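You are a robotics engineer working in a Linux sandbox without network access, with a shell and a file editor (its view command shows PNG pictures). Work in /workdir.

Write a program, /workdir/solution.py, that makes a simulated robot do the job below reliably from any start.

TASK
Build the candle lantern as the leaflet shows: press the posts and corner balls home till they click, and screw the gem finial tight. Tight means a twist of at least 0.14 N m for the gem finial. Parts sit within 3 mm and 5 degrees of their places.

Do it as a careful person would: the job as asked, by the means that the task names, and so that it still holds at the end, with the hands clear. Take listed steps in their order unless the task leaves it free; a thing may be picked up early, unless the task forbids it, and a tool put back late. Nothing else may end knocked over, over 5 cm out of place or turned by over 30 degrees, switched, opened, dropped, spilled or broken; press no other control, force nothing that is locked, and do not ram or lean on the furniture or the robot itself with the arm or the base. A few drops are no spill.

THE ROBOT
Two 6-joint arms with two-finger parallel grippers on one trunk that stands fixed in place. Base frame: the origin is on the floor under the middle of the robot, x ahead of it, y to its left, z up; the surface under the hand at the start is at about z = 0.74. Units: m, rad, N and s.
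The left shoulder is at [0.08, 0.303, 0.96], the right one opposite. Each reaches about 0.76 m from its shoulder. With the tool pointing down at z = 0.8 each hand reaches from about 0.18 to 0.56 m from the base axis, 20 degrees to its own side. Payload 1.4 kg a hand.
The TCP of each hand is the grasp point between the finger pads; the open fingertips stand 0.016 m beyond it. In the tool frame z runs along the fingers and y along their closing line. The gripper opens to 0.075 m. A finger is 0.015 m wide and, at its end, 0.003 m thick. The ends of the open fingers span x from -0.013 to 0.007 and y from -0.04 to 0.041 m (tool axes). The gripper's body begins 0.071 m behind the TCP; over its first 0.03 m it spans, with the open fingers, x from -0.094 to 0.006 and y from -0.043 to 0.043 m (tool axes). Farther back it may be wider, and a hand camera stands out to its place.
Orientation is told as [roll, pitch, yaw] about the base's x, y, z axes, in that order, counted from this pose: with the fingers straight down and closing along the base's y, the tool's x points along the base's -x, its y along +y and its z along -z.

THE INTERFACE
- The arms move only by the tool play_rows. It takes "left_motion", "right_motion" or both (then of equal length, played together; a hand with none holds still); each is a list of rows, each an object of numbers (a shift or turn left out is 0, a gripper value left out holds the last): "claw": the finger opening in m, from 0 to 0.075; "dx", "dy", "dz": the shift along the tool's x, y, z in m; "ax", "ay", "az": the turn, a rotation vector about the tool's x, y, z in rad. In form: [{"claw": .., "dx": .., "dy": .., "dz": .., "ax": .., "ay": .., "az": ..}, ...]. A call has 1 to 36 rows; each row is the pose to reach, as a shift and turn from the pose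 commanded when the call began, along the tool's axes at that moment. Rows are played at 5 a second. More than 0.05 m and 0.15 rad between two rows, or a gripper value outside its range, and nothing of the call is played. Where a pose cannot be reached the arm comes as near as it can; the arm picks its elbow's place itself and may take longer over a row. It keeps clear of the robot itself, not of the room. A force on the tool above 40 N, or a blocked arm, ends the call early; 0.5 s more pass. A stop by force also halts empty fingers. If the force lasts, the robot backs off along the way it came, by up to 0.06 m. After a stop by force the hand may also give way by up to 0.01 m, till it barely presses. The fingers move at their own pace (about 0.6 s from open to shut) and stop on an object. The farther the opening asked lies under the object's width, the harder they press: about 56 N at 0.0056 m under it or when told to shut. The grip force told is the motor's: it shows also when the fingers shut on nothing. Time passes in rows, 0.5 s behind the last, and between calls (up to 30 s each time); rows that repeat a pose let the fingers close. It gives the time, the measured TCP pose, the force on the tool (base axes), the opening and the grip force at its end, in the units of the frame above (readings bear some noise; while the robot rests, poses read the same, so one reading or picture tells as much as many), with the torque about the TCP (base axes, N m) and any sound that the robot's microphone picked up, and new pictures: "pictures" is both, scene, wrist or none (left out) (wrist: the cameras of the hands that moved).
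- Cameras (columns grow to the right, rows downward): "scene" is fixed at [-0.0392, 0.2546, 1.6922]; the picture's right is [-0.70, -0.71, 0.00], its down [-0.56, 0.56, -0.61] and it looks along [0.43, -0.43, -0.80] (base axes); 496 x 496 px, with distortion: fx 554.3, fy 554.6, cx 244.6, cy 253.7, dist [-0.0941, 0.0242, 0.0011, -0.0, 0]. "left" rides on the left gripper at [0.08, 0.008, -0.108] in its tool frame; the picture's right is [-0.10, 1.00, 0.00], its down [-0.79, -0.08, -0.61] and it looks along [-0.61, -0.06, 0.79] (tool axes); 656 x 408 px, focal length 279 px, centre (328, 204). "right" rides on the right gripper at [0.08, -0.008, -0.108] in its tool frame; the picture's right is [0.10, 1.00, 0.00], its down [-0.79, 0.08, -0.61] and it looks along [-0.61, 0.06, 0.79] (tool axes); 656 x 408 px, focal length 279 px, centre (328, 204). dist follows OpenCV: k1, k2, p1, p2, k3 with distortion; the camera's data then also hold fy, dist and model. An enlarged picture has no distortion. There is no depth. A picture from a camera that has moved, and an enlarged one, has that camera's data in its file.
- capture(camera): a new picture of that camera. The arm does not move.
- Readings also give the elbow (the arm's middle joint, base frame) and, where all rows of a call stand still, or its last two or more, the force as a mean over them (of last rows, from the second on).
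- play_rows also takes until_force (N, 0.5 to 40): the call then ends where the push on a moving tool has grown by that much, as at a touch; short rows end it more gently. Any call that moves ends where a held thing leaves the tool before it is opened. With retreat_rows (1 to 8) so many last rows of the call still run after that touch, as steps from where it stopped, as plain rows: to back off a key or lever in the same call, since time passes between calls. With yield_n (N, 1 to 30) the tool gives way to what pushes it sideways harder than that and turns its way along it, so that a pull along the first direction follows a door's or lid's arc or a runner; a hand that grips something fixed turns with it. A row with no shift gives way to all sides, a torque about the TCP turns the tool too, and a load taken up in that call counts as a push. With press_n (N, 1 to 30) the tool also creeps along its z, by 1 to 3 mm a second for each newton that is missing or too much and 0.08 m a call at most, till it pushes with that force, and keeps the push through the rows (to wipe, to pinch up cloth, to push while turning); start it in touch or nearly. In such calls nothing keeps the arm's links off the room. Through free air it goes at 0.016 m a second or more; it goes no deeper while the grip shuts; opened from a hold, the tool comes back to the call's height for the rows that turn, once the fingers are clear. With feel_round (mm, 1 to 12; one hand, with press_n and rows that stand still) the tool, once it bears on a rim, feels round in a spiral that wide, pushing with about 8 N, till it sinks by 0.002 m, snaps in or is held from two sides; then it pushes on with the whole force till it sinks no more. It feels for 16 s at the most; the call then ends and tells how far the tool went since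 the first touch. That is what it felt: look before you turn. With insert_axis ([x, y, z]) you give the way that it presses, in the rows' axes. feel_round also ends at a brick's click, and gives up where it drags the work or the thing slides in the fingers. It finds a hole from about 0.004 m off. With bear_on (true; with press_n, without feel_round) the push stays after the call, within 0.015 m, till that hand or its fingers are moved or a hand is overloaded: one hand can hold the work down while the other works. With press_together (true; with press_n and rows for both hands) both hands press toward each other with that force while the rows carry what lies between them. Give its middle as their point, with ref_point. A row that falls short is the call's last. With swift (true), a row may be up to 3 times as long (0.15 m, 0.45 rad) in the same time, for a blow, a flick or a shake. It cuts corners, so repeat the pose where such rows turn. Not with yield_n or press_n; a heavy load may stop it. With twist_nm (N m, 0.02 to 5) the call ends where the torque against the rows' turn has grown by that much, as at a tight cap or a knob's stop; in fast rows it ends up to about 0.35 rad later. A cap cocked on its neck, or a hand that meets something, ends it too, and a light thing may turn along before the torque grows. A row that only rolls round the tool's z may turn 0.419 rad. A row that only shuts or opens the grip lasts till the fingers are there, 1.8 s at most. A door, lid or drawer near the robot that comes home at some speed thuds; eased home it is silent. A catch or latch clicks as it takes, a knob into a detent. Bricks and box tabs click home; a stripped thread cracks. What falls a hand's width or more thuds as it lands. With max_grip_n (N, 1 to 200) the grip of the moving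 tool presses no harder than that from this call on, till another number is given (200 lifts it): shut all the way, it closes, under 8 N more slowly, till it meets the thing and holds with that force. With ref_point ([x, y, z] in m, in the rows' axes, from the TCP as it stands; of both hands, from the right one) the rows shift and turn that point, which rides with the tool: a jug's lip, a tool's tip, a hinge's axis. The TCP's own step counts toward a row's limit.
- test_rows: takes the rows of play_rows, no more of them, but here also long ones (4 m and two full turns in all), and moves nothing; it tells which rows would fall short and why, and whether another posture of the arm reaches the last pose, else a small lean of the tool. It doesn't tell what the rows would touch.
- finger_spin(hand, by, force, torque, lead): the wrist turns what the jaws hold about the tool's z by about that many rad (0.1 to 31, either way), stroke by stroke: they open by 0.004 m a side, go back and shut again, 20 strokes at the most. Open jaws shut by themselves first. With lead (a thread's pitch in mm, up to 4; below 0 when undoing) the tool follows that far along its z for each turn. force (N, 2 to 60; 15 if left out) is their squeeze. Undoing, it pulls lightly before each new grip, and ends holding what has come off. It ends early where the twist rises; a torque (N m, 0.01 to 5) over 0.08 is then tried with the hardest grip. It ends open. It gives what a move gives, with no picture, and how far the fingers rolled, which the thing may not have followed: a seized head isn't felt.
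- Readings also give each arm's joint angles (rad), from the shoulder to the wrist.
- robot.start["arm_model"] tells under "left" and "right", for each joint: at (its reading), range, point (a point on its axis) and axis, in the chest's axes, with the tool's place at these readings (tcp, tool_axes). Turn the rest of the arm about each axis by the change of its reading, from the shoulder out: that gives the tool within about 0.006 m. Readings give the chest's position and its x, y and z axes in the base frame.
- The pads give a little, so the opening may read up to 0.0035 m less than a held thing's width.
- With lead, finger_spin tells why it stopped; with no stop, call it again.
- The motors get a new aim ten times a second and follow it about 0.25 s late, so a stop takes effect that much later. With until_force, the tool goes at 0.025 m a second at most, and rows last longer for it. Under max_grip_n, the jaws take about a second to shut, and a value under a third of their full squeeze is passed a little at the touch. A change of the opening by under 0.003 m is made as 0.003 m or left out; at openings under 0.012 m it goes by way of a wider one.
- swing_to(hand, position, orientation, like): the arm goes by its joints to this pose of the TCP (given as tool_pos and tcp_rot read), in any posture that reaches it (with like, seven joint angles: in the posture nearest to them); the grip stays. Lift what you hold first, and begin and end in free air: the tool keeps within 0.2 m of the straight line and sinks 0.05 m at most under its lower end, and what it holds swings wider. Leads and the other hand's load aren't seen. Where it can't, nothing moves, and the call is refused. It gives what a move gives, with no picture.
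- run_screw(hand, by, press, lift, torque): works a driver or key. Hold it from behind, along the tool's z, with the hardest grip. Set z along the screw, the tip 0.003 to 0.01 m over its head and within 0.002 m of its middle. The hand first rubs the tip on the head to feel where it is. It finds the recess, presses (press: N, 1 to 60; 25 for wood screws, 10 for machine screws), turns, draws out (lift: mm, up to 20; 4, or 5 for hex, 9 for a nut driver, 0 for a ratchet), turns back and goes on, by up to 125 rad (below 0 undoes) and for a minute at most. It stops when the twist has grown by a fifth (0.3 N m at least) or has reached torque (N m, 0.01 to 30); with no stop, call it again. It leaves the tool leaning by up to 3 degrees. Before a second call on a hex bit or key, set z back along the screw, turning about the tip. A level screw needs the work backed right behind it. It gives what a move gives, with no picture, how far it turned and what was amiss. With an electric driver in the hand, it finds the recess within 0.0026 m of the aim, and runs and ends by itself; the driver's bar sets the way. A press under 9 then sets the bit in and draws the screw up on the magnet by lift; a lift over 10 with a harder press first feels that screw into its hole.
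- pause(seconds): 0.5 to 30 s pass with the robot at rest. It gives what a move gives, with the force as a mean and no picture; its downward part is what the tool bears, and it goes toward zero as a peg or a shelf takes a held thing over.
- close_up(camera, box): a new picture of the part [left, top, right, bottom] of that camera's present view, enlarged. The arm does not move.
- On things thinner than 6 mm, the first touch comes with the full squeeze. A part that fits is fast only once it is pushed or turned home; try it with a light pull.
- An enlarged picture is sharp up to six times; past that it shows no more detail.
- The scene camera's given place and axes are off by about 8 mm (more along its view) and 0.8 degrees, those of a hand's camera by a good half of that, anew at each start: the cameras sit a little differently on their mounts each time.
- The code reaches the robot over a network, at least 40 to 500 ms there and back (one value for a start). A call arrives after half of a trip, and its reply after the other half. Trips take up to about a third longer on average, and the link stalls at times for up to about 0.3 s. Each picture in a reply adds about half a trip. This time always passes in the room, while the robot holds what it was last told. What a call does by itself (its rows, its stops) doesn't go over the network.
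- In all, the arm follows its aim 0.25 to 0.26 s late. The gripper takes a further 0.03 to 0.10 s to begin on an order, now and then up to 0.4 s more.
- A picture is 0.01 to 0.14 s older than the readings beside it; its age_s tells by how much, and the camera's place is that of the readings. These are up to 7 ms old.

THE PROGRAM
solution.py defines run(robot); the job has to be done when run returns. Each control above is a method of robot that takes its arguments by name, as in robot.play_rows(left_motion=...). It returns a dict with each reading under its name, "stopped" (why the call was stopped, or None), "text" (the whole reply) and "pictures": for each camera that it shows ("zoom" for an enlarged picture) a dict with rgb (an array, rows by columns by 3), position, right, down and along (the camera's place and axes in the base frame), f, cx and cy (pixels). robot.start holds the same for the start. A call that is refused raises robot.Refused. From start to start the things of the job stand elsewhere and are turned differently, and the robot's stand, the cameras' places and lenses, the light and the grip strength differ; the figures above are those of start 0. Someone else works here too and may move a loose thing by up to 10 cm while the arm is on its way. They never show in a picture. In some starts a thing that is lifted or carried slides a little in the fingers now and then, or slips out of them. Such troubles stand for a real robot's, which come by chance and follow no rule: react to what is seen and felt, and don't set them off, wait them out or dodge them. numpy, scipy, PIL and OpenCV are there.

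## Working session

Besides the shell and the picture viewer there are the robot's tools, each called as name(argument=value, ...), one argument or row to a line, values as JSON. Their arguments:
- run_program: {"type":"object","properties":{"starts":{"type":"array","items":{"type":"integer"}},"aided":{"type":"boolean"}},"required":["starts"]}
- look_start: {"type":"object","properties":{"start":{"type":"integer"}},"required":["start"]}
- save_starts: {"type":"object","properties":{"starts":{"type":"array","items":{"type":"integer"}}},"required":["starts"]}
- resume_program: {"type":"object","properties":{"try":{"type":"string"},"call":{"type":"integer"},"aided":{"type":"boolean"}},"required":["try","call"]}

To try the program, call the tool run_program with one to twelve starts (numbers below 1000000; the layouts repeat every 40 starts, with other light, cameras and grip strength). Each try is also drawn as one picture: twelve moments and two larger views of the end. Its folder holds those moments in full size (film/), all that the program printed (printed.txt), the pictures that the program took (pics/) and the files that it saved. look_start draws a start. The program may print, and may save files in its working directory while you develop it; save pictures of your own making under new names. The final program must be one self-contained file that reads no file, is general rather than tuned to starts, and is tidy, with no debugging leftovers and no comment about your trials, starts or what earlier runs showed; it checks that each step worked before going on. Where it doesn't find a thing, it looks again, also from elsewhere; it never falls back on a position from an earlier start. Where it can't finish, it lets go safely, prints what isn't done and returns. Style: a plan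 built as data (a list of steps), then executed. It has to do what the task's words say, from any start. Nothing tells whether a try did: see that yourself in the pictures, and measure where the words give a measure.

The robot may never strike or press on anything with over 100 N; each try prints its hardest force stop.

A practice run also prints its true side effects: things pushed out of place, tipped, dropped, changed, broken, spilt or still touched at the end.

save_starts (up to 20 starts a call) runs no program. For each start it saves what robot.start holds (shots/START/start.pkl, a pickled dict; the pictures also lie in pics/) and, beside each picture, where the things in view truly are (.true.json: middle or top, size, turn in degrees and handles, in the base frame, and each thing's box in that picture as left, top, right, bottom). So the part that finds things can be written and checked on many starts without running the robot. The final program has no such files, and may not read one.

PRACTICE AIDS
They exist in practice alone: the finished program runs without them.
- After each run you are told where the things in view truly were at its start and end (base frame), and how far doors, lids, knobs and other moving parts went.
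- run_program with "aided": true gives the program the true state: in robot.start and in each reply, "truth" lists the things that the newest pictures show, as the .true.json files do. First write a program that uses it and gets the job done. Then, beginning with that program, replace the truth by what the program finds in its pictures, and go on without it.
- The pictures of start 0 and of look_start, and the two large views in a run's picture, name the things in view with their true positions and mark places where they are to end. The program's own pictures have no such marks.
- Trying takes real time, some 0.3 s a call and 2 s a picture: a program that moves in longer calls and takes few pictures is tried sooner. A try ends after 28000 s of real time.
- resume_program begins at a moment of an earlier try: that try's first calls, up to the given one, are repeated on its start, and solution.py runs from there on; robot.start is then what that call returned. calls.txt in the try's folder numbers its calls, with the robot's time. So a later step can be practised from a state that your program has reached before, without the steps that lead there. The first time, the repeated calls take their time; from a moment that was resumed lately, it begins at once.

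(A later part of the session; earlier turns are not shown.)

```bash
cd /workdir; cat src/f_belief.py src/g_arm.py src/h_room.py
```

```text
# ---------------------------------------------------------------------------
# What is known: one Gaussian over the arms' errors and the poses of all bodies
# ---------------------------------------------------------------------------

def carry(A, B):
    """Maps a step of pose A to the step of a pose B that is fixed to it."""
    M = np.eye(6)
    M[:3, 3:] = -cross_matrix(B[:3, 3] - A[:3, 3])
    return M


def both(T):
    """Turns a step from the axes of T into the outer axes."""
    return np.kron(np.eye(2), T[:3, :3])


class Belief:
    """Also serves as the room's frame, the parent of all that stands by itself."""

    def __init__(self):
        self.cov, self.owners = np.zeros((0, 0)), []

    def pose(self):
        return np.eye(4)

    def jacobian(self):
        return np.zeros((6, len(self.cov)))

    def add(self, owner, cov):
        self.owners.append(owner)
        self.cov = block_diag(self.cov, cov)
        return slice(len(self.cov) - len(cov), len(self.cov))

    def restate(self, slot, rows, noise):
        """Makes a slot's errors a linear function of the present ones, plus noise."""
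        mixed = rows @ self.cov
        self.cov[slot], self.cov[:, slot] = mixed, mixed.T
        self.cov[slot, slot] = mixed @ rows.T + noise

    def update(self, H, info, pull):
        shared = self.cov @ H.T
        gain = shared @ np.linalg.inv(np.eye(len(H)) + info @ H @ shared)
        self.cov = self.cov - gain @ info @ shared.T
        self.cov = (self.cov + self.cov.T) / 2
        step = gain @ pull
        for owner in self.owners:
            owner.absorb(step[owner.slot])

    def relation(self, body, frame):
        """The Jacobian and covariance of a body's pose as seen from another frame (room axes)."""
        H = body.jacobian() - carry(frame.pose(), body.pose()) @ frame.jacobian()
        return H, H @ self.cov @ H.T


class Body:
    """A rigid thing at pose T in its parent: the room, a hand or another body."""

    def __init__(self, belief, kind=None, name=""):
        self.belief, self.kind, self.name = belief, kind, name
        self.parent, self.T, self.play = None, np.eye(4), None
        self.slot = belief.add(self, np.zeros((6, 6)))

    @property
    def shape(self):
        return self.kind.shape

    def pose(self):
        return self.parent.pose() @ self.T

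    def line(self):
        """The body and all those that it rests in."""
        return [self] + (self.parent.line() if isinstance(self.parent, Body) else [])

    def root(self):
        return self.line()[-1]

    def jacobian(self):
        outer = self.parent.pose()
        J = carry(outer, outer @ self.T) @ self.parent.jacobian()
        J[:, self.slot] += both(outer)
        return J

    def absorb(self, step):
        self.T = nudged(self.T, step)

    def put(self, parent, T, cov, play=None):
        """Starts afresh at T in the parent; play is how far it may shift there unnoticed."""
        self.parent, self.T, self.play = parent, T, cov if play is None else play
        self.belief.restate(self.slot, self.belief.jacobian(), cov)

    def attach(self, parent):
        """Changes the parent and keeps all that is known."""
        rows = both(parent.pose()).T @ self.belief.relation(self, parent)[0]
        self.parent, self.T = parent, inv(parent.pose()) @ self.pose()
        self.belief.restate(self.slot, rows, 0)

    def loosen(self, cov):
        self.belief.cov[self.slot, self.slot] += cov

    def expect(self, frame, T, deviations):
        """Takes it as measured that the body is at T in a frame, within deviations along T's own axes."""
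        there = frame.pose() @ T
        info = both(there) @ np.diag(np.asarray(deviations, float) ** -2) @ both(there).T
        self.belief.update(self.belief.relation(self, frame)[0], info, info @ gap(there, self.pose()))


# ---------------------------------------------------------------------------
# An arm: its readings, its true pose as far as it is known, and its motions
# ---------------------------------------------------------------------------

ROW_KEYS = ("dx", "dy", "dz", "ax", "ay", "az")
WIDEST = 75 * MM
LINK_MASSES = (1.2, 0.8, 0.45, 0.4, 0.4)
STIFFNESS = np.array([80, 80, 80, 10, 10, 10])   # of the joints, N m per rad
WOBBLE = 0.0025
# Mean and deviation of the errors between readings and truth.
JOINT_ERRORS = np.vstack([
    [(0, WOBBLE)] * 6,                                                # what the terms below leave over
    [(0, 0.03)] * 6,                                                  # zero offsets
    [(0, 0), (0.004, 0.002), (0.004, 0.002), (0.014, 0.006), (0.014, 0.006), (0, 0)],  # give under weight
    [(0, 0), (0.002, 0.003), (0.002, 0.003), (0.002, 0.003), (0.002, 0.003), (0, 0)],  # play
    [(0, 0.005)] * 12])                                               # eccentricity
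FRAME_ERRORS = np.vstack([
    [(0, 0.003)] * 3, [(0, 0.008), (-0.014, 0.008), (0, 0.008)],      # the arm's foot
    [(0, 0.002)] * 3, [(0, 0.001)] * 3])                              # link lengths, hand


class Trouble(Exception):
    """A step did not go as planned."""


class Camera(Body):
    def __init__(self, arm):
        super().__init__(arm.belief, name=arm.name)
        first = arm.robot.start["pictures"][arm.name]
        self.lens, self.level = Lens(first), np.percentile(np.mean(first["rgb"], 2), 75)
        self.mount = inv(arm.read) @ self.lens.read_pose
        self.put(arm, self.mount, spread(4 * MM, 0.45 * DEG))

    def covers(self, tools, points):
        """Whether each point shows beside the fingers, for each tool pose."""
        views = np.linalg.inv(tools @ self.T)
        spots = points @ views[:, :3, :3].transpose(0, 2, 1) + views[:, None, :3, 3]
        across, down, ahead = np.moveaxis(spots, -1, 0)
        return self.lens.shows(spots, 30) & (down < np.maximum(-0.16 * ahead, 1.1 * np.abs(across) - 0.3 * ahead))

    def shoot(self, points=None, most=6.0):
        """A picture, enlarged around points of the room if any are given."""
        zoom, robot = 1, self.parent.robot
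        if points is not None:
            pixels = self.lens.project(moved(inv(self.pose()), points))
            size = np.array([self.lens.width, self.lens.height])
            low, high = np.clip(pixels.min(0), 0, size), np.clip(pixels.max(0), 0, size)
            zoom = min(most, (size / (high - low + 16)).min())
        if zoom > 1.1:
            corner = np.clip((low + high - size / zoom) / 2, 0, size - size / zoom)
            data = robot.close_up(camera=self.name, box=np.r_[corner, corner + size / zoom].tolist())["pictures"]["zoom"]
        else:
            data = robot.capture(camera=self.name)["pictures"][self.name]
        picture = Picture(data, self.level)
        self.parent.sense(picture.read_pose @ inv(self.mount))
        return picture


class Arm:
    def __init__(self, robot, belief, name):
        self.robot, self.belief, self.name = robot, belief, name
        self.chain = Chain(robot.start["arm_model"][name], np.array(robot.start["chest position"]))
        errors = np.vstack([JOINT_ERRORS, FRAME_ERRORS])
        self.errors, self.slot = errors[:, 0], belief.add(self, np.diag(errors[:, 1] ** 2))
        self.read = self.rest = read_pose(robot.start, name)
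        self.q, self.known = self.chain.solve(self.read)[0], None
        self.camera = Camera(self)
        self.held, self.sounds = None, ""
        self.hear(robot.start)

    @property
    def shape(self):
        return hand_shape(max(0, round(self.opening / MM * 10)))

    def truly(self, q):
        """The true tool pose at joint readings q, and its Jacobian by the errors."""
        points, axes, T = self.chain.frames(q)
        centres = np.vstack([(points[1:4] + points[2:5]) / 2, points[4] + np.outer([0.03, 0.09], T[:3, 2])])
        moments = np.cross(centres[None] - points[:, None], -9.81 * UP) * np.array(LINK_MASSES)[:, None]
        load = (np.triu(np.einsum("jki,ji->jk", moments, axes), -1)).sum(1)
        terms = np.hstack([np.diag(t) for t in (np.ones(6), np.ones(6), load, np.tanh(load / 0.1), np.sin(q), np.cos(q))])
        points, axes, T = self.chain.frames(q + terms @ self.errors[:len(JOINT_ERRORS)])
        shifts = np.hstack([unit(points[2:5] - points[1:4]).T, T[:3, :3]])
        frame = np.hstack([carry(pose(self.chain.base), T), np.vstack([shifts, 0 * shifts])])
        joints = np.vstack([np.cross(axes, T[:3, 3] - points).T, axes.T])
        return nudged(T, frame @ self.errors[len(JOINT_ERRORS):]), np.hstack([joints @ terms, frame])

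    def pose(self):
        self.known = self.known or self.truly(self.q)
        return self.known[0]

    def jacobian(self):
        self.pose()
        J = self.belief.jacobian()
        J[:, self.slot] = self.known[1]
        return J

    def absorb(self, step):
        self.errors, self.known = self.errors + step, None

    def joints_for(self, T):
        """The joint readings at which the tool truly is at T, and their room to the limits."""
        read = T
        for _ in range(3):
            q = self.chain.solve(read)[0]
            read = nudged(self.chain.tool(q), gap(T, self.truly(q)[0]))
        return self.chain.solve(read)

    def posture(self):
        """The joint angles that a flawless arm would have with its tool where this one's truly is."""
        return self.chain.solve(self.pose())[0]

    def spheres(self, claw=None):
        """Spheres in the tool frame that cover the hand and its load."""
        spheres = hand_spheres(round((self.opening if claw is None else claw) / MM))
        load = moved(self.held.T, skin(self.held.kind)) if self.held else np.zeros((0, 3))
        return np.vstack([spheres, np.c_[load, np.zeros(len(load))]])

    def obstacle(self, T):
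        """For the tool at T: the hand's shape with its load, its pose, and spheres along the arm."""
        joints = self.chain.frames(self.chain.solve(T)[0])[0]
        limbs = np.vstack([np.linspace(a, b, 7) for a, b in zip(joints[1:4], joints[2:5])])
        hull = Shape().add(hand_hull(round(self.opening / MM)), np.eye(4))
        return hull.add(self.held.shape, self.held.T) if self.held else hull, T, limbs

    def sense(self, read):
        q = self.chain.solve(read)[0]
        way = np.linalg.norm(q - self.q)
        keep = math.exp(-way / 0.35 - 0.08 * min(1, way / 0.01))
        wobble = slice(self.slot.start, self.slot.start + 6)
        self.belief.restate(wobble, keep * np.eye(len(self.belief.cov))[wobble], np.eye(6) * (1 - keep ** 2) * WOBBLE ** 2)
        self.errors[:6] *= keep
        self.read, self.q, self.known = read, q, None

    def hear(self, reply):
        self.sense(read_pose(reply, self.name))
        self.opening, self.reply = reply[self.name + "_opening"], reply
        self.force = np.array(reply[self.name + "_force"])
        self.sounds += str(reply.get("heard") or "")
        return reply

    def rows(self, reads, claw=None):
        rows, vector = [], np.zeros(3)
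        for read in reads:
            step = inv(self.rest) @ read
            short = turn_of(step[:3, :3])
            vector = min(short, short - 2 * math.pi * unit(short), key=lambda way: np.linalg.norm(way - vector))
            rows.append(dict(zip(ROW_KEYS, np.r_[step[:3, 3], vector].tolist())))
            if claw is not None:
                rows[-1]["claw"] = float(np.clip(claw, 0, WIDEST))
        return rows

    def play(self, reads, claw=None, touching=False, **options):
        """Plays poses, given as they would be read, until a call is stopped. Rows count from rest, the pose that the
        arm takes when nothing holds it back; so in free air each call makes up for the error of the one before."""
        lead = gap(reads[0], self.rest)
        count = math.ceil(max(np.linalg.norm(lead[:3]) / 0.045, np.linalg.norm(lead[3:]) / 0.14))
        reads = [nudged(self.rest, lead * k / count) for k in range(1, count)] + list(reads)
        for first in range(0, len(reads), 36):
            batch = reads[first:first + 36]
            stopped = self.hear(self.robot.play_rows(**{self.name + "_motion": self.rows(batch, claw)}, **options))["stopped"]
            self.rest = batch[-1] if touching and not stopped else self.read
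            if stopped:
                return stopped

    def reaches(self, poses):
        """Whether the robot agrees to take the tool to these poses, as far as its own body goes."""
        joints = [self.joints_for(T)[0] for T in poses]
        way = np.linspace(self.q, joints[0], 3 + int(np.abs(joints[0] - self.q).max() / 0.35))[1:-1]
        text = self.robot.test_rows(**{self.name + "_motion": self.rows(self.chain.tool(np.vstack([way, joints])))})["text"]
        short = re.search(r"fall short: row ([\d, ]+)", text)
        return not short or max(map(int, re.findall(r"\d+", short[1]))) <= len(way)

    def swing(self, corners, claw=None, pace=1.0):
        """Goes through joint postures, easing in and out."""
        corners = np.vstack([self.q, corners])
        fine = np.vstack([np.linspace(a, b, 40) for a, b in zip(corners, corners[1:])])
        reads = self.chain.tool(fine)
        shifts = np.linalg.norm(np.diff(reads[:, :3, 3], axis=0), axis=1) / 0.036
        turns = Rotation.from_matrix(reads[1:, :3, :3] @ reads[:-1, :3, :3].transpose(0, 2, 1)).magnitude() / 0.125
        way = np.r_[0, np.cumsum(np.maximum(shifts, turns) / pace)]
        speeds = np.r_[0.5, np.ones(max(0, math.ceil(way[-1] - 1.25))), 0.5, 0.25]
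        marks = np.cumsum(speeds) / speeds.sum() * way[-1]
        return self.play(self.chain.tool(np.array([np.interp(marks, way, joint) for joint in fine.T]).T), claw)

    def glide(self, T, stride=12 * MM, via=(), touching=False):
        """Takes the tool in straight lines to where it truly is at T."""
        joints = []
        for start, end in itertools.pairwise([self.pose(), *via, T]):
            step = gap(end, start)
            count = math.ceil(max(np.linalg.norm(step[:3]) / stride, np.linalg.norm(step[3:]) / 0.1, 0.1))
            joints += [self.joints_for(nudged(start, step * (k + 1) / count))[0] for k in range(count)]
        return self.play(self.chain.tool(np.array(joints)), touching=touching)

    def grip(self, claw):
        return self.play([self.rest] * 2, claw, touching=True)

    def bearing(self, q, force, point):
        """The pose to command so that the tool, kept at posture q, pushes straight down at one of its own points."""
        tool = self.chain.tool(q)
        lever = carry(tool, tool @ pose(point))[:3] @ self.chain.jacobian(q)
        return self.chain.tool(q - force * lever[2] / STIFFNESS)

    def give(self, point):
        """How far one of the tool's own points yields upwards, in m per N."""
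        return moved(self.read, point)[2] - moved(self.bearing(self.q, 1.0, point), point)[2]

    def press(self, force, point):
        """Pushes straight down and eases off again."""
        shares = np.r_[np.linspace(0.15, 1, 7), 1, 1, 0.7, 0.4, 0.15, 0.05]
        return self.play([self.bearing(self.q, force * share, point) for share in shares], touching=True)

    def swivel(self, angle, stride, force, point, twist):
        """Turns about the vertical through one of the tool's own points while pushing down on it. Tells whether the
        twist was reached, and how far the tool turned."""
        start, count = self.pose(), math.ceil(abs(angle) / stride)
        tools = [swivelled(angle * (k + 1) / count, moved(start, point)) @ start for k in range(count)]
        stopped = self.play([self.bearing(self.joints_for(T)[0], force, point) for T in tools], touching=True, twist_nm=twist)
        turned = angle / 2 + yaw_of(yawed(-angle / 2) @ self.pose() @ inv(start))
        if not stopped:
            self.play([self.read])
        return "torque" in (stopped or ""), turned


# ---------------------------------------------------------------------------
# Clearance and paths
# ---------------------------------------------------------------------------

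CELL = 2.5 * MM
GRID_CORNER, GRID_SIZE = np.array([-0.15, -0.95]), np.array([420, 760])
MARGINS = np.array([0, 1, 2, 4, 6, 8, 12, 18, 24])
STAND = Shape().solid(box_corners((-80, 152), (-442, 442), (740, 862)))
NEVER = 1e6


@functools.lru_cache(maxsize=None)
def hand_spheres(opening):
    """Spheres (x, y, z, radius) in the tool frame that cover the hand at an opening in whole mm."""
    spheres = []
    for z in (16, 13, 10, 7, 3, -3, -11, -20, -28, -35, -48):
        back, inner, outer = (np.interp(-z, -FINGER[:, 0], FINGER[:, k]) for k in (1, 2, 3))
        for x in np.linspace(back, 7, min(7, 2 + int((7 - back) / 12))):
            faces = (inner, outer) if x in (back, 7) else (outer,)
            spheres += [(x, side * (opening / 2 + y), z, 0) for side in (1, -1) for y in faces]
    half = max(46, opening / 2 + 24) - 14
    spheres += [(x, y, -68, 18) for x in np.linspace(-82, -8, 4) for y in np.linspace(-half, half, 4)]
    spheres += [(-52, 0, -100, 40), (-44, 0, -135, 34), (-44, 0, -170, 36), (-44, 0, -200, 36)]
    spheres += [(0, 0, -130, 10), (25, 0, -125, 10), (50, 0, -120, 10), (84, 0, -112, 24)]
    return np.array(spheres) * MM


@functools.lru_cache(maxsize=None)
def skin(kind):
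    """Points on a part's outside."""
    corners = kind.corners[ConvexHull(kind.corners).vertices]
    points = np.array([a + (b - a) * k / 6 for a, b in itertools.combinations(corners, 2) for k in range(1, 6)])
    points = points[np.abs(kind.shape.distance(points)) < MM]
    return np.vstack([corners, points[np.unique(np.round(points / (16 * MM)), axis=0, return_index=True)[1]]])


class Room:
    """Height maps of the given (shape, pose) pairs on the table, widened by each of the margins. other is the
    second arm; shunned are (chain, tool pose) pairs that have not worked."""

    def __init__(self, things, other=None, shunned=()):
        self.other, self.shunned = other, shunned
        heights = np.full(GRID_SIZE, TABLE, np.float32)
        for shape, T in things + [(STAND, np.eye(4))]:
            for planes, corners in zip(shape.solids, shape.corners):
                self.paint(heights, planes @ inv(T), moved(T, corners))
        maps = [heights]
        for grow in np.diff(MARGINS):
            maps.append(cv2.dilate(maps[-1], cv2.getStructuringElement(cv2.MORPH_ELLIPSE, (2 * grow + 1,) * 2)))
        self.maps = np.stack(maps, -1).reshape(-1, len(maps))

    @staticmethod
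    def paint(heights, planes, corners):
        low, high = (np.clip((bound[:2] - GRID_CORNER) / CELL + pad, 0, GRID_SIZE).astype(int)
                     for bound, pad in ((corners.min(0), -1), (corners.max(0), 3)))
        cells = np.stack(np.mgrid[low[0]:high[0], low[1]:high[1]], -1) * CELL + GRID_CORNER
        rise = np.where(np.abs(planes[:, 2]) < 1e-4, 1e-4, planes[:, 2])
        bounds = -(cells @ planes[:, :2].T + planes[:, 3] - 0.4 * CELL * np.linalg.norm(planes[:, :2], axis=1)) / rise
        top = np.where(rise > 0, bounds, corners[:, 2].max()).min(-1)
        bottom = np.where(rise < 0, bounds, corners[:, 2].min()).max(-1)
        patch = heights[low[0]:high[0], low[1]:high[1]]
        patch[:] = np.maximum(patch, np.where(top >= bottom, top, 0))

    def heights(self, points):
        cells = np.clip(np.rint((points[..., :2] - GRID_CORNER) / CELL), 0, GRID_SIZE - 1).astype(np.int32)
        return self.maps[cells[..., 0] * GRID_SIZE[1] + cells[..., 1]]

    def clearance(self, chain, q, spheres):
        """The least distance of the arm, with these spheres in its tool frame, to anything, at each posture."""
        joints, _, T = chain.frames(q)
        limbs = joints[:, 3:4] + (joints[:, 2:3] - joints[:, 3:4]) * np.array([0, 0.2, 0.4, 0.6])[:, None]
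        points = np.concatenate([spheres[:, :3] @ T[:, :3, :3].transpose(0, 2, 1) + T[:, None, :3, 3], limbs], 1)
        radii = np.r_[spheres[:, 3], [38 * MM] * 4]
        free = np.minimum(points[..., 2:].astype(np.float32) - self.heights(points), (MARGINS + 0.4) * CELL).max(-1)
        if self.other:
            shape, place, limbs = self.other
            near = np.linalg.norm(T[:, :3, 3] - place[:3, 3], axis=1) < 0.55
            there = points[near].reshape(-1, 3)
            apart = np.minimum(shape.distance(moved(inv(place), there)),
                               np.linalg.norm(there[:, None] - limbs, axis=-1).min(1) - 42 * MM)
            free[near] = np.minimum(free[near], apart.reshape(-1, len(radii)))
        return (free - radii).min(1)

    def costs(self, chain, tools, spheres, lifts=(), least=0.3 * MM):
        """How awkward each tool pose is, if it must also be reached when shifted by each of the lifts."""
        shape, tools = tools.shape[:-2], tools.reshape(-1, 4, 4)
        q, room = chain.solve(tools)
        for lift in lifts:
            room = np.minimum(room, chain.solve(lift(tools))[1])
        costs = np.full(len(tools), NEVER)
        reached = np.flatnonzero((room > 0.07) & (tools[:, 2, 3] - 0.12 * tools[:, 2, 2] > TABLE + 0.05))
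        for batch in np.array_split(reached, 1 + len(reached) // 500):
            if len(batch):
                free = self.clearance(chain, q[batch], spheres)
                costs[batch] = np.where(free > least, 4 * MM / (np.abs(free) + MM) + 0.012 / room[batch] ** 2
                                        + 0.1 * q[batch, 4] ** 2, NEVER)
        for T in (T for owner, T in self.shunned if owner is chain):
            apart = np.linalg.norm(tools[:, :3, 3] - T[:3, 3], axis=1)
            costs += 3 * np.exp(-(apart / 0.2) ** 2 - (3 - (tools[:, :3, :3] * T[:3, :3]).sum((1, 2))) / 0.3)
        return costs.reshape(shape)

    def blind(self, eyes, targets):
        """Whether something stands in the view from each eye to its target."""
        points = eyes[..., None, :] + (targets - eyes)[..., None, :] * np.linspace(0.1, 0.7, 5)[:, None]
        return (self.heights(points)[..., 1] > points[..., 2]).any(-1)

    def risk(self, chain, a, b, spheres, ends):
        """What it costs that the joint motion from a to b comes near things. The ends of the whole way are given as
        (tool position, clearance): close to them, less is asked."""
        q = np.linspace(a, b, 3 + int(np.abs(b - a).max() / 0.025))
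        at, free = chain.tool(q)[:, :3, 3], self.clearance(chain, q, spheres)
        wanted, needed = (np.minimum(most, np.min([there + slope * np.linalg.norm(at - end, axis=1) for end, there in ends],
                                                  axis=0) - 1.5 * MM) for slope, most in ((0.2, 19 * MM), (0.01, 6 * MM)))
        return NEVER if (free < needed).any() else 200 * max(0, (wanted - free).max())

    def path(self, chain, start, goal, spheres, rng):
        """Postures that lead from start to goal, found on a small road map whose edges are checked on demand."""
        nodes = np.array([start, goal])
        tools = chain.tool(nodes)
        ends = list(zip(tools[:, :3, 3], self.clearance(chain, nodes, spheres)))
        if not self.risk(chain, start, goal, spheres, ends):
            return [goal]
        for T, q in zip(tools, nodes):
            inward = unit((chain.base - T[:3, 3]) * [1, 1, 0])
            above = [raised(T, h) for h in (0.02, 0.04, 0.07, 0.1, 0.14, 0.18, 0.23)] + [backed(0.04)(T)]
            above += [nudged(T, np.r_[UP * rng.uniform(0.02, 0.3) + inward * rng.uniform(-0.07, 0.15) + rng.normal(0, 0.025, 3),
                                      np.cross(UP, inward) * rng.uniform(0, 0.5)]) for _ in range(24)]
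            postures, room = chain.solve(np.array(above))
            nodes = np.vstack([nodes, postures[room > 0.03], [[q[0], 0.1, 1.3, 1.1, 0, 0], [q[0], 0.1, 1.4, 1.3, 0, q[5]]]])
        nodes = np.vstack([nodes[:2], nodes[2:][self.clearance(chain, nodes[2:], spheres) > 0]])
        at = chain.tool(nodes)[:, :3, 3]
        lengths = np.linalg.norm(at[:, None] - at, axis=-1) + 0.15 * np.linalg.norm(nodes[:, None] - nodes, axis=-1) + 0.04
        checked = np.eye(len(nodes), dtype=bool)
        while True:
            usable = lengths if checked.sum() < len(nodes) + 400 else np.where(checked, lengths, NEVER)
            distance, before = dijkstra(usable, indices=0, return_predecessors=True)
            if distance[1] > NEVER / 2:
                return None
            route = [1]
            while route[0]:
                route.insert(0, before[route[0]])
            edge = next((edge for edge in zip(route, route[1:]) if not checked[edge]), None)
            if edge is None:
                return list(nodes[route[1:]])
            lengths[edge] += self.risk(chain, *nodes[list(edge)], spheres, ends)
            checked[edge] = True
```

```bash
cd /workdir; cat src/i_station.py src/j_grasps.py
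```

```text
# ---------------------------------------------------------------------------
# The work station: getting about, looking and searching
# ---------------------------------------------------------------------------

KIT = {"plinth": PLINTH, "rack": FULL_RACK, "tray": TRAY, "frame": FRAME, "roof": ROOF, "cup": CUP, "candle": CANDLE,
       "finial": FINIAL, **{f"ball {n}": BALL for n in (1, 2, 3, 4)}, **{f"post {n}": POST for n in (1, 2, 3, 4)},
       "mirror": MIRROR, **{f"pane {n}": PANE for n in (1, 2, 3)}}
LEAFLET = Shape().solid([(x, y, z) for y in (-900, 900) for x, z in ((155, 0), (293, 260), (400, 0), (400, 260))])
UNSEEN = Shape().solid(box_corners((160, 700), (-900, 900), (740, 880))).add(LEAFLET, pose((0.33, 0, TABLE)))
TABLE_SPOTS = np.array(list(itertools.product(np.arange(0.13, 0.66, 0.02), np.arange(-0.8, 0.7, 0.02), (TABLE + 0.015,))))
ON_TABLE = spread(np.array([2.5, 2.5, 0.1]) * MM, np.array([0.05, 0.05, 2.5]) * DEG)
IN_SEAT = spread(0.4 * MM, 1.2 * DEG)
SURE = {FULL_RACK: 0.46, RACK: 0.45, TRAY: 0.38, BALL: 0.45, PLINTH: 0.52}

# What is left of a body that is no longer seen: where it was, and what may still stand there.
Trace = collections.namedtuple("Trace", "parent middle ghosts")


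class Station:
    def __init__(self, robot):
        self.robot, self.belief, self.rng = robot, Belief(), np.random.default_rng(0)
        self.arms = [Arm(robot, self.belief, name) for name in ("right", "left")]
        self.bodies = {name: Body(self.belief, kind, name) for name, kind in KIT.items()}
        self.plinth, self.rack, self.stocked = self.bodies["plinth"], self.bodies["rack"], False
        self.lost, self.aim, self.shunned = {}, None, []
        for arm in self.arms:
            arm.grip(14 * MM)
            self.look(arm, [arm])

    def other(self, arm):
        return self.arms[arm is self.arms[0]]

    def located(self):
        return [body for body in self.bodies.values() if body.root().parent]

    def missing(self):
        return [body for body in self.bodies.values() if not body.parent]

    def lose(self, body):
        """Gives up where a body is; it will be searched for around there."""
        ghosts = [(thing.shape, thing.pose()) for thing in self.located() if body in thing.line()]
        middle, parent, body.parent = moved(body.pose(), body.kind.middle), body.parent, None
        if parent in self.arms:
            parent.held, parent, ghosts = None, None, []
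        self.lost[body] = Trace(parent, middle, ghosts)
        raise Trouble(f"the {body.name} is not where it should be")

    # Getting about

    def room(self, arm=None, without=(), other_at=None):
        """What stands on the table; for a given arm also the other arm, where it is or with its tool at a pose."""
        things = [(body.shape, body.pose()) for body in self.located()
                  if body not in without and body.root().parent is self.belief]
        things += [ghost for trace in self.lost.values() for ghost in trace.ghosts]
        things.append((LEAFLET, pose(self.rack.T[:3, 3])) if self.rack.parent else (UNSEEN, np.eye(4)))
        other = arm and self.other(arm)
        return Room(things, other and other.obstacle(other.pose() if other_at is None else other_at), self.shunned)

    def travel(self, arm, T, claw=None):
        """Takes the tool to T along a free path."""
        self.aim = arm.chain, T
        path = self.room(arm).path(arm.chain, arm.posture(), arm.chain.solve(T)[0], arm.spheres(claw), self.rng)
        if path is None:
            raise Trouble(f"the {arm.name} arm finds no free way")
        stopped = arm.swing([arm.joints_for(arm.chain.tool(q))[0] for q in path], claw)
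        if stopped or np.linalg.norm(gap(T, arm.pose())[:3]) > 15 * MM:
            raise Trouble(f"the {arm.name} arm did not arrive ({stopped})")

    def park(self, arm):
        side = np.sign(arm.chain.base[1])
        T = tool_pose((0.23, 0.54 * side, 1.0), 0.9 * side)
        if np.linalg.norm(gap(T, arm.pose())[:3]) > 0.05:
            self.travel(arm, T)

    # Looking

    def screens(self, camera, body, T=None):
        """All that may stand between a camera and a body."""
        eye = camera.pose()[:3, 3]
        middle, radius = (body.pose()[:3, 3], 0.05) if body in self.arms else (
            moved(body.pose() if T is None else T, body.kind.middle), body.kind.radius)
        screens = [(arm.shape, arm.pose(), (0.8 if arm.camera is camera else 2) * MM)
                   for arm in self.arms if arm is not body and np.linalg.norm(arm.pose()[:3, 3] - eye) < 0.45]
        screens.append((STAND, np.eye(4), 0))
        for thing in self.located():
            centre = moved(thing.pose(), thing.kind.middle)
            nearest = eye + (middle - eye) * np.clip((centre - eye) @ (middle - eye) / np.sum((middle - eye) ** 2), 0, 1)
            if thing is not body and np.linalg.norm(centre - nearest) < radius + thing.kind.radius and thing.kind is not TRAY:
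                screens.append((thing.shape, thing.pose(), -MM if thing is getattr(body, "parent", None) else 0.6 * MM))
        return screens

    def learn(self, camera, body, fit):
        """Takes a fit into the belief; a body that is not where it was thought to be has shifted."""
        if getattr(body, "kind", None) is BALL and fit.T[:3, 2] @ body.pose()[:3, 2] < 0.97:
            body.T = pose(body.T[:3, 3], (inv(body.parent.pose()) @ fit.T)[:3, :3])
            body.loosen(spread(0, 10 * DEG))
        sight = fit.T[:3, 3] - camera.pose()[:3, 3]
        bias = spread(0.1 * MM, 0.15 * DEG) + block_diag(0.004 ** 2 * np.outer(sight, sight), np.zeros((3, 3)))
        soften = np.linalg.inv(np.eye(6) + fit.info @ bias)
        info, pull = soften @ fit.info, soften @ (fit.info @ gap(fit.T, body.pose()) + fit.pull)
        for looser in (1, 4, 25, 0):
            H, cov = self.belief.relation(body, camera)
            weighed = np.linalg.solve(np.eye(6) + info @ cov, pull)
            fit.surprise = weighed @ cov @ weighed
            if fit.surprise < 22 or not looser or body in self.arms:
                break
            for shifted in {body, body.root()}:
                shifted.loosen(looser * shifted.play)
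        self.belief.update(H, info, pull)

    def measure(self, camera, picture, body, strict=False):
        """Fits a body to the picture near where it is expected. None if it is out of sight, else whether it is there."""
        cov, screens = 3 * self.belief.relation(body, camera)[1] + spread(0.5 * MM, 0.5 * DEG), self.screens(camera, body)
        play = np.zeros((6, 6))
        for link in {body, body.root()} if body not in self.arms else ():
            outer = carry(link.pose(), body.pose()) @ both(link.parent.pose())
            play += outer @ link.play @ outer.T
        sure = SURE.get(getattr(body, "kind", None), 0.56)
        fit = fit_part(picture, camera.pose(), body, body.pose(), cov + play, screens)
        if fit.support < sure + 0.1 and fit.seen > 0.12:
            farther = fit_part(picture, camera.pose(), body, body.pose(), cov + 12 * play, screens)
            fit = farther if farther.support > max(sure, fit.support + 0.08) else fit
        self.fit = fit  #dev
        if fit.seen < (0.4 if strict else 0.12):
            return None
        there = fit.support > sure - (0 if strict else 0.12)
        if there:
            self.learn(camera, body, fit)
        return there

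    def look(self, arm, *groups, strict=False):
        """One close picture for each group of bodies; tells for each body what measure does."""
        seen = {}
        for group in groups:
            points = [moved(body.pose(), np.vstack(body.shape.corners[:2] + body.shape.corners[4:6] if body in self.arms
                                                   else body.shape.corners)) for body in group]
            picture = arm.camera.shoot(np.vstack(points), 4.5)
            for body in group:
                seen[body] = self.measure(arm.camera, picture, body, strict)
        return seen

    # Searching

    def vacant(self, spots):
        """Whether a thing that is still missing could lie at each spot."""
        free = np.all((spots[:, :2] > TABLE_SPOTS[0, :2]) & (spots[:, :2] < TABLE_SPOTS[-1, :2]), axis=1)
        for body in self.located():
            if body.parent is self.belief and body.kind not in (RACK, TRAY):
                free &= np.linalg.norm(spots - moved(body.T, body.kind.middle), axis=1) > 0.6 * body.kind.radius
        return free & (LEAFLET.distance(spots - self.rack.T[:3, 3]) > 0 if self.rack.parent else True)

    def examine(self, camera, wide, body, guess):
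        """The best fit of a missing body to a close picture of a place, over all the ways that it can lie."""
        kind, middle = body.kind, moved(guess, body.kind.middle)
        picture, guesses = wide, [guess]
        if kind.radius < 0.12:
            picture = camera.shoot(middle + 1.2 * kind.radius * np.vstack([np.eye(3), -np.eye(3)]))
            near = sightings(picture, camera.pose(), kind, kind.rests,
                             lambda spots: np.linalg.norm(spots - middle, axis=1) < 8 * MM + 0.25 * kind.radius)
            guesses = [T for _, T in near[:2 * len(kind.rests)]] or guesses
        J = camera.jacobian()[3:5]
        askew, sight = math.sqrt(np.trace(J @ self.belief.cov @ J.T)), middle - camera.pose()[:3, 3]
        lean = math.hypot(askew, (0.5 if kind in FLAT else 9) * DEG)
        cov = spread(2 * MM + 0.02 * kind.radius, (lean, lean, 6 * DEG))
        cov[:3, :3] += np.outer(sight, sight) * (0.02 ** 2 + askew ** 2)
        screens = self.screens(camera, body, guess)
        fits = [(fit_part(picture, camera.pose(), body, T, cov, screens, 2), T) for T in guesses]
        fit, T = max(fits, key=lambda entry: entry[0].evidence)
        if kind is FULL_RACK:   # the posts stand in a row, so the fit may be off by one of them
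            fits += [(fit_part(picture, camera.pose(), body, fit.T @ step, spread(3 * MM, 0.7 * DEG), screens, 2), T @ step)
                     for step in (pose(X * side * np.diff(RACK_PLACES)[0] * MM) for side in (1, -1))]
            fit, T = max(fits, key=lambda entry: entry[0].evidence)
        self.picture, self.fit = picture, fit  #dev
        fit.colour = picture.share(kind.tint, picture.project(moved(inv(camera.pose()) @ fit.T, kind.core)))
        return fit, T, picture

    def identify(self, camera, wide, bodies, rests):
        """Looks in a picture for missing bodies of one kind."""
        kind = bodies[0].kind
        for score, guess in sightings(wide, camera.pose(), kind, kind.rests[:rests], self.vacant)[:len(bodies) + 3]:
            middle = moved(guess, kind.middle)[None]
            hidden = any(shape.hides(moved(inv(T), camera.pose()[:3, 3]), moved(inv(T), middle), 2 * MM)[0]
                         for shape, T, _ in self.screens(camera, bodies[0], guess)) and kind.radius < 0.12
            if score < 0.3 or hidden or not self.vacant(middle)[0]:
                continue
            fit, T, picture = self.examine(camera, wide, bodies[0], guess)
            if fit.support > SURE.get(kind, 0.6) and fit.seen > (0.4 if kind.radius > 0.12 else 0.6) and fit.colour > 0.65:
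                body, flat = bodies.pop(0), kind in FLAT
                if self.lost.pop(body, None) and kind is PLINTH:
                    same = min((pose(R=R) for R in QUARTERS), key=lambda quarter: abs(yaw_of(inv(body.T) @ T @ quarter)))
                    T, fit = T @ same, fit_part(picture, camera.pose(), body, fit.T @ same, IN_SEAT, ())
                lean = (0.05 if flat else 8) * DEG
                body.put(self.belief, T, spread((0.05, 0.05, (0.1 if flat else 5) * MM), (lean, lean, 15 * DEG)),
                         ON_TABLE if flat else spread(2.5 * MM, 3 * DEG))
                self.learn(camera, body, fit)
                if kind is FULL_RACK:
                    body.kind = RACK
                    for post, hole in zip([post for post in self.missing() if post.kind is POST], POST_HOLES):
                        post.put(body, hole, IN_SEAT)
                if not bodies:
                    return

    def look_again(self, arm, body):
        """A body that seemed gone may be found at its old place from another side."""
        body.parent, middle, _ = self.lost[body]
        if (body in self.located() and arm.camera.lens.shows(moved(inv(arm.camera.pose()), middle), 40)
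                and self.look(arm, [body], strict=True)[body]):
            del self.lost[body]
        else:
            body.parent = None

    def stock_rack(self, camera, picture):
        """The rack's slots hold the panes; the golden one is the mirror."""
        view = inv(camera.pose()) @ self.rack.T
        gold = np.array([picture.share(GOLD, picture.project(moved(view @ slot, PANE.core))) for slot in PANE_SLOTS])
        self.stocked = np.sort(gold)[-1] > np.sort(gold)[-2] + 0.4
        panes = [body for body in self.bodies.values() if body.kind in (MIRROR, PANE)]
        for pane, slot in zip(panes, np.argsort(-gold)) if self.stocked else ():
            pane.put(self.rack, PANE_SLOTS[slot], spread(np.array([0.5, 2, 0.3]) * MM, np.array([0.2, 2.5, 0.6]) * DEG))

    def settle(self, body):
        """A loose thing rests on the table or on a mat."""
        T = body.pose()
        corners = moved(T, body.kind.corners)
        ground = Room([(mat.shape, mat.T) for mat in self.located() if mat.kind in (RACK, TRAY)]).heights(corners)[:, 0]
        above = corners[:, 2] - ground
        if body.parent is self.belief and np.ptp(ground) < MM and abs(above.min()) < 7 * MM:
            H = body.jacobian()[2:3] + np.cross(corners[above.argmin()] - T[:3, 3], UP) @ body.jacobian()[3:]
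            info = np.array([[(1.2 * MM) ** -2]])
            self.belief.update(H, info, info[0] * -above.min())

    def viewpoints(self, arm):
        """Tool poses high over the table, and how well each shows each spot of it."""
        side, draw = np.sign(arm.chain.base[1]), self.rng.uniform
        tools = np.array([tool_pose(arm.chain.base * [1, 1, 0] + turn(UP * swing) @ (draw(0.2, 0.42), 0, draw(0.97, 1.05)),
                                    swing + draw(-1.8, 1.8), draw(-0.45, 0.2))
                          for swing in side * draw(-1.2, 1.0, 900)])
        tools = tools[self.room().costs(arm.chain, tools, arm.spheres(), least=18 * MM) < 2][:200]
        distances = np.linalg.norm(TABLE_SPOTS - (tools @ arm.camera.T)[:, None, :3, 3], axis=-1)
        return [(arm, T) for T in tools], arm.camera.covers(tools, TABLE_SPOTS) * np.clip(2.6 - 4.5 * distances, 0, 1)

    def search(self, wanted):
        """Looks from one place after another till the wanted bodies are found."""
        if not wanted:
            return
        views, shown = zip(*(self.viewpoints(arm) for arm in self.arms if not arm.held))
        views, shown = sum(views, []), np.vstack(shown)
        eyes = np.array([(T @ arm.camera.T)[:3, 3] for arm, T in views])
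        chances = 0.1 + np.exp(-np.sum((TABLE_SPOTS - (0.4, -0.12, TABLE)) ** 2 / np.array([0.2, 0.5, 1]) ** 2, axis=1))
        for trace in self.lost.values():
            chances += 30 * np.exp(-np.sum((TABLE_SPOTS - trace.middle)[:, :2] ** 2, axis=1) / 0.13 ** 2)
        for attempt in range(16):
            if all(body.parent for body in wanted):
                return
            best = (shown @ (chances * self.vacant(TABLE_SPOTS))).argmax()
            arm, T = views[best]
            chances *= 1 - 0.75 * shown[best]
            shown[np.linalg.norm(eyes - eyes[best], axis=1) < 0.07] *= 0.4
            if not arm.reaches([T]):
                continue
            self.park(self.other(arm))
            self.travel(arm, T, None if arm.opening < 20 * MM else 14 * MM)
            wide = arm.camera.shoot()
            for body in self.located():
                if body.kind in FLAT:
                    self.measure(arm.camera, wide, body)
            for body in list(self.lost):
                self.look_again(arm, body)
            for kind in dict.fromkeys(body.kind for body in self.missing()):
                bodies = [body for body in self.missing() if body.kind is kind]
                if kind is MIRROR and self.rack.parent and not self.stocked:
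                    self.stock_rack(arm.camera, wide)
                elif bodies and (self.rack.parent or kind in (PLINTH, FULL_RACK)) and (self.stocked or kind is not PANE):
                    self.identify(arm.camera, wide, bodies, 1 if kind is FINIAL else None)
        if not all(body.parent for body in wanted):
            raise Trouble("cannot find the " + ", ".join(body.name for body in wanted if not body.parent))


# ---------------------------------------------------------------------------
# Choosing grasps
# ---------------------------------------------------------------------------

GAPE = 13 * MM          # the fingers open this much wider than a part to take it
SLACK = 7 * MM          # and this much to let it go
HOVER = 18 * MM         # a part is brought this high over the mouth of its seat
HAND_OVER = 6.0         # what passing a part to the other hand costs
FIRST_TURN = 40 * DEG


def standoff(kind, grasp):
    """How far back from a grasp the fingers are well clear of the part."""
    return float(np.clip(FINGER[0, 0] * MM - moved(inv(grasp), kind.corners)[:, 2].min() + 18 * MM, 35 * MM, 70 * MM))


def steepness(tools):
    return (np.arccos(np.clip(-tools[..., 2, 2], -1, 1)) / 0.65) ** 2


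def spheres_at(opening):
    return hand_spheres(round(min(opening, WIDEST) / MM))


@functools.lru_cache(maxsize=None)
def awkwardness(kind):
    """The cost of each grasp by itself: only the fingers' pads may touch the part."""
    opening = round((kind.width + SLACK) / MM)
    spheres = hand_spheres(opening)
    free = [min((kind.shape.distance(moved(grasp, spheres[:, :3])) - spheres[:, 3]).min(),
                hand_hull(opening).distance(moved(inv(grasp), skin(kind))).min()) for grasp in kind.grasps]
    return np.where(np.array(free) > 0.3 * MM, kind.awkward, NEVER)


def crowding(kind, grasp, others):
    """The cost of a second hand at each of the other grasps while one holds the part; either may open and back off."""
    hull, between = hand_hull(round(kind.width / MM - 1)), inv(grasp) @ others
    free = np.where(between[:, 2, 2] < 0.4, 1.0, 0.0)
    for gape, back in ((-MM, 0), (GAPE, 0), (GAPE / 2, 0), (GAPE, 10 * MM)):
        spheres = (spheres_at(kind.width + gape) - (0, 0, back, 0)).astype(np.float32)
        for ways in (between, np.linalg.inv(between)):
            clear = free > 1.5 * MM
            points = spheres[:, :3] @ ways[clear, :3, :3].transpose(0, 2, 1) + ways[clear, None, :3, 3]
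            apart = hull.distance(points.reshape(-1, 3)).reshape(-1, len(spheres)) - spheres[:, 3]
            free[clear] = np.minimum(free[clear], apart.min(1))
    return np.where(free > 1.5 * MM, 14 * MM / (np.abs(free) + MM), NEVER)


@functools.lru_cache(maxsize=None)
def pair_costs(kind):
    """For each two grasps, the cost of passing the part from the first to the second."""
    usable = np.flatnonzero(awkwardness(kind) < NEVER)
    turns = kind.turns[::max(1, len(kind.turns) // 4)]
    costs = np.full((len(kind.grasps),) * 2, NEVER)
    for first in usable:
        seconds = usable[usable >= first]
        costs[first, seconds] = costs[seconds, first] = crowding(
            kind, kind.grasps[first], (turns[:, None] @ kind.grasps[seconds]).reshape(-1, 4, 4)).reshape(len(turns), -1).min(0)
    return costs + awkwardness(kind) + HAND_OVER


def pick_costs(room, arm, part, gape):
    """By turn and grasp."""
    kind = part.kind
    tools = part.pose() @ kind.turns[:, None] @ kind.grasps
    lifts = [backed(0.05), lifted(0.035)]
    blind = room.blind((backed(0.03)(tools) @ arm.camera.T)[..., :3, 3], tools[..., :3, 3])
    return room.costs(arm.chain, tools, spheres_at(kind.width + gape), lifts) + steepness(tools) + awkwardness(kind) + 4 * blind


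def place_costs(room, arm, kind, seat, grasps):
    """By turn and grasp; the finial must also be turned a little at once, to take the thread."""
    tools = seat @ kind.turns[:, None] @ grasps
    lifts = [lifted(kind.entry + HOVER), backed(0.035)]
    if kind is FINIAL:
        lifts.append(lambda T: swivelled(-FIRST_TURN, seat[:3, 3]) @ T)
    return room.costs(arm.chain, tools, spheres_at(kind.width + SLACK), lifts) + steepness(tools)


def strokes(room, arm, part):
    """(cost, arm, grasp, angle) for the grasps from which a part can be turned clockwise, and how far."""
    kind, notch = part.kind, 15 * DEG
    grasps = np.array([yawed(-k * notch) for k in range(24)])[:, None] @ kind.grasps
    tools = part.pose() @ grasps
    costs = room.costs(arm.chain, tools, spheres_at(kind.width + GAPE), [backed(0.04)]) + steepness(tools) + awkwardness(kind)
    found = []
    for first, grasp in itertools.product(range(0, 24, 24 // kind.spins), range(len(kind.grasps))):
        way = np.roll(costs[:, grasp], -first)[:17]
        for count in range(2, np.argmax(np.r_[way, NEVER] >= NEVER)):
            found.append((way[:count + 1].mean() - 0.4 * count, arm, grasps[first, grasp], count * notch))
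    return found


def meetings(room, giver, taker, options, costs, rng):
    """(cost, pose of the held part, option) for places in the air where the taker can come to the options."""
    part, count = giver.held, 8000
    places = np.tile(np.eye(4), (count, 1, 1))
    places[:, :3, :3] = Rotation.random(count, rng).as_matrix()
    places[:, :3, 3] = rng.uniform((0.24, -0.14, 0.93), (0.44, 0.14, 1.1), (count, 3))
    tools = places @ pose(-part.kind.pad)
    keep = (giver.chain.solve(tools)[1] > 0.15) & (tools[:, 2, 2] < 0.3)
    places, best = tools[keep] @ part.T, np.argsort(costs)[:40]
    best = best[costs[best] < NEVER]
    reached = np.minimum(*(taker.chain.solve(way(places[:, None] @ options[best]))[1] for way in (backed(0), backed(0.045))))
    rough = np.where(reached > 0.12, costs[best] + 0.012 / np.maximum(reached, 0.1) ** 2 + 4 * places[:, 2:3, 3], NEVER)
    where, which = np.unravel_index(np.argsort(rough, axis=None)[:min(400, (rough < NEVER).sum())], rough.shape)
    total = (costs[best[which]] + room.costs(giver.chain, places[where] @ inv(part.T), giver.spheres(), least=15 * MM)
             + room.costs(taker.chain, places[where] @ options[best[which]], spheres_at(part.kind.width + GAPE),
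                          [backed(0.045)], 15 * MM))
    return [(total[k], places[where[k]], options[best[which[k]]]) for k in np.argsort(total)[:8] if total[k] < NEVER]


def lookouts(rooms, arm, points, facing, screen, rng):
    """Tool poses from which the arm's camera sees the points, if it can along facing and past the screen (shape,
    pose), the best first."""
    count, camera, middle = 6000, arm.camera, points.mean(0)
    spots = camera.lens.rays(rng.uniform((90, 70), (570, 320), (count, 2))) * rng.uniform(0.19, 0.36, (count, 1))
    tools = np.tile(np.eye(4), (count, 1, 1))
    tools[:, :3, :3] = Rotation.from_euler("xyz", rng.uniform((-0.9, -1.7, -3.2), (0.9, 1.7, 3.2), (count, 3))).as_matrix() @ FINGERS_DOWN
    tools[:, :3, 3] = middle - np.einsum("nij,nj->ni", tools[:, :3, :3], moved(camera.T, spots))
    tools = tools[(arm.chain.solve(tools)[1] > 0.15) & (np.minimum(tools, tools @ camera.T)[:, 0, 3] > 0.14)]
    eyes = (tools @ camera.T)[:, :3, 3]
    costs = (12 * (1 - camera.covers(tools, points).mean(1)) + 6 * (1 - np.abs(unit(eyes - middle) @ facing))
             + 8 * np.linalg.norm(eyes - middle, axis=1) + 6 * rooms[0].blind(eyes, middle))
    best = np.argsort(costs)[:150]
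    costs = costs[best] + sum(room.costs(arm.chain, tools[best], spheres_at(14 * MM), least=19 * MM) for room in rooms) / 2
    shape, place = screen
    costs += [6 * shape.hides(moved(inv(place), eye), moved(inv(place), points)).mean() for eye in eyes[best]]
    log("LOOKOUTS", len(tools), np.sort(costs)[:4])
    return [tools[best[k]] for k in np.argsort(costs)[:6] if costs[k] < 14]
```

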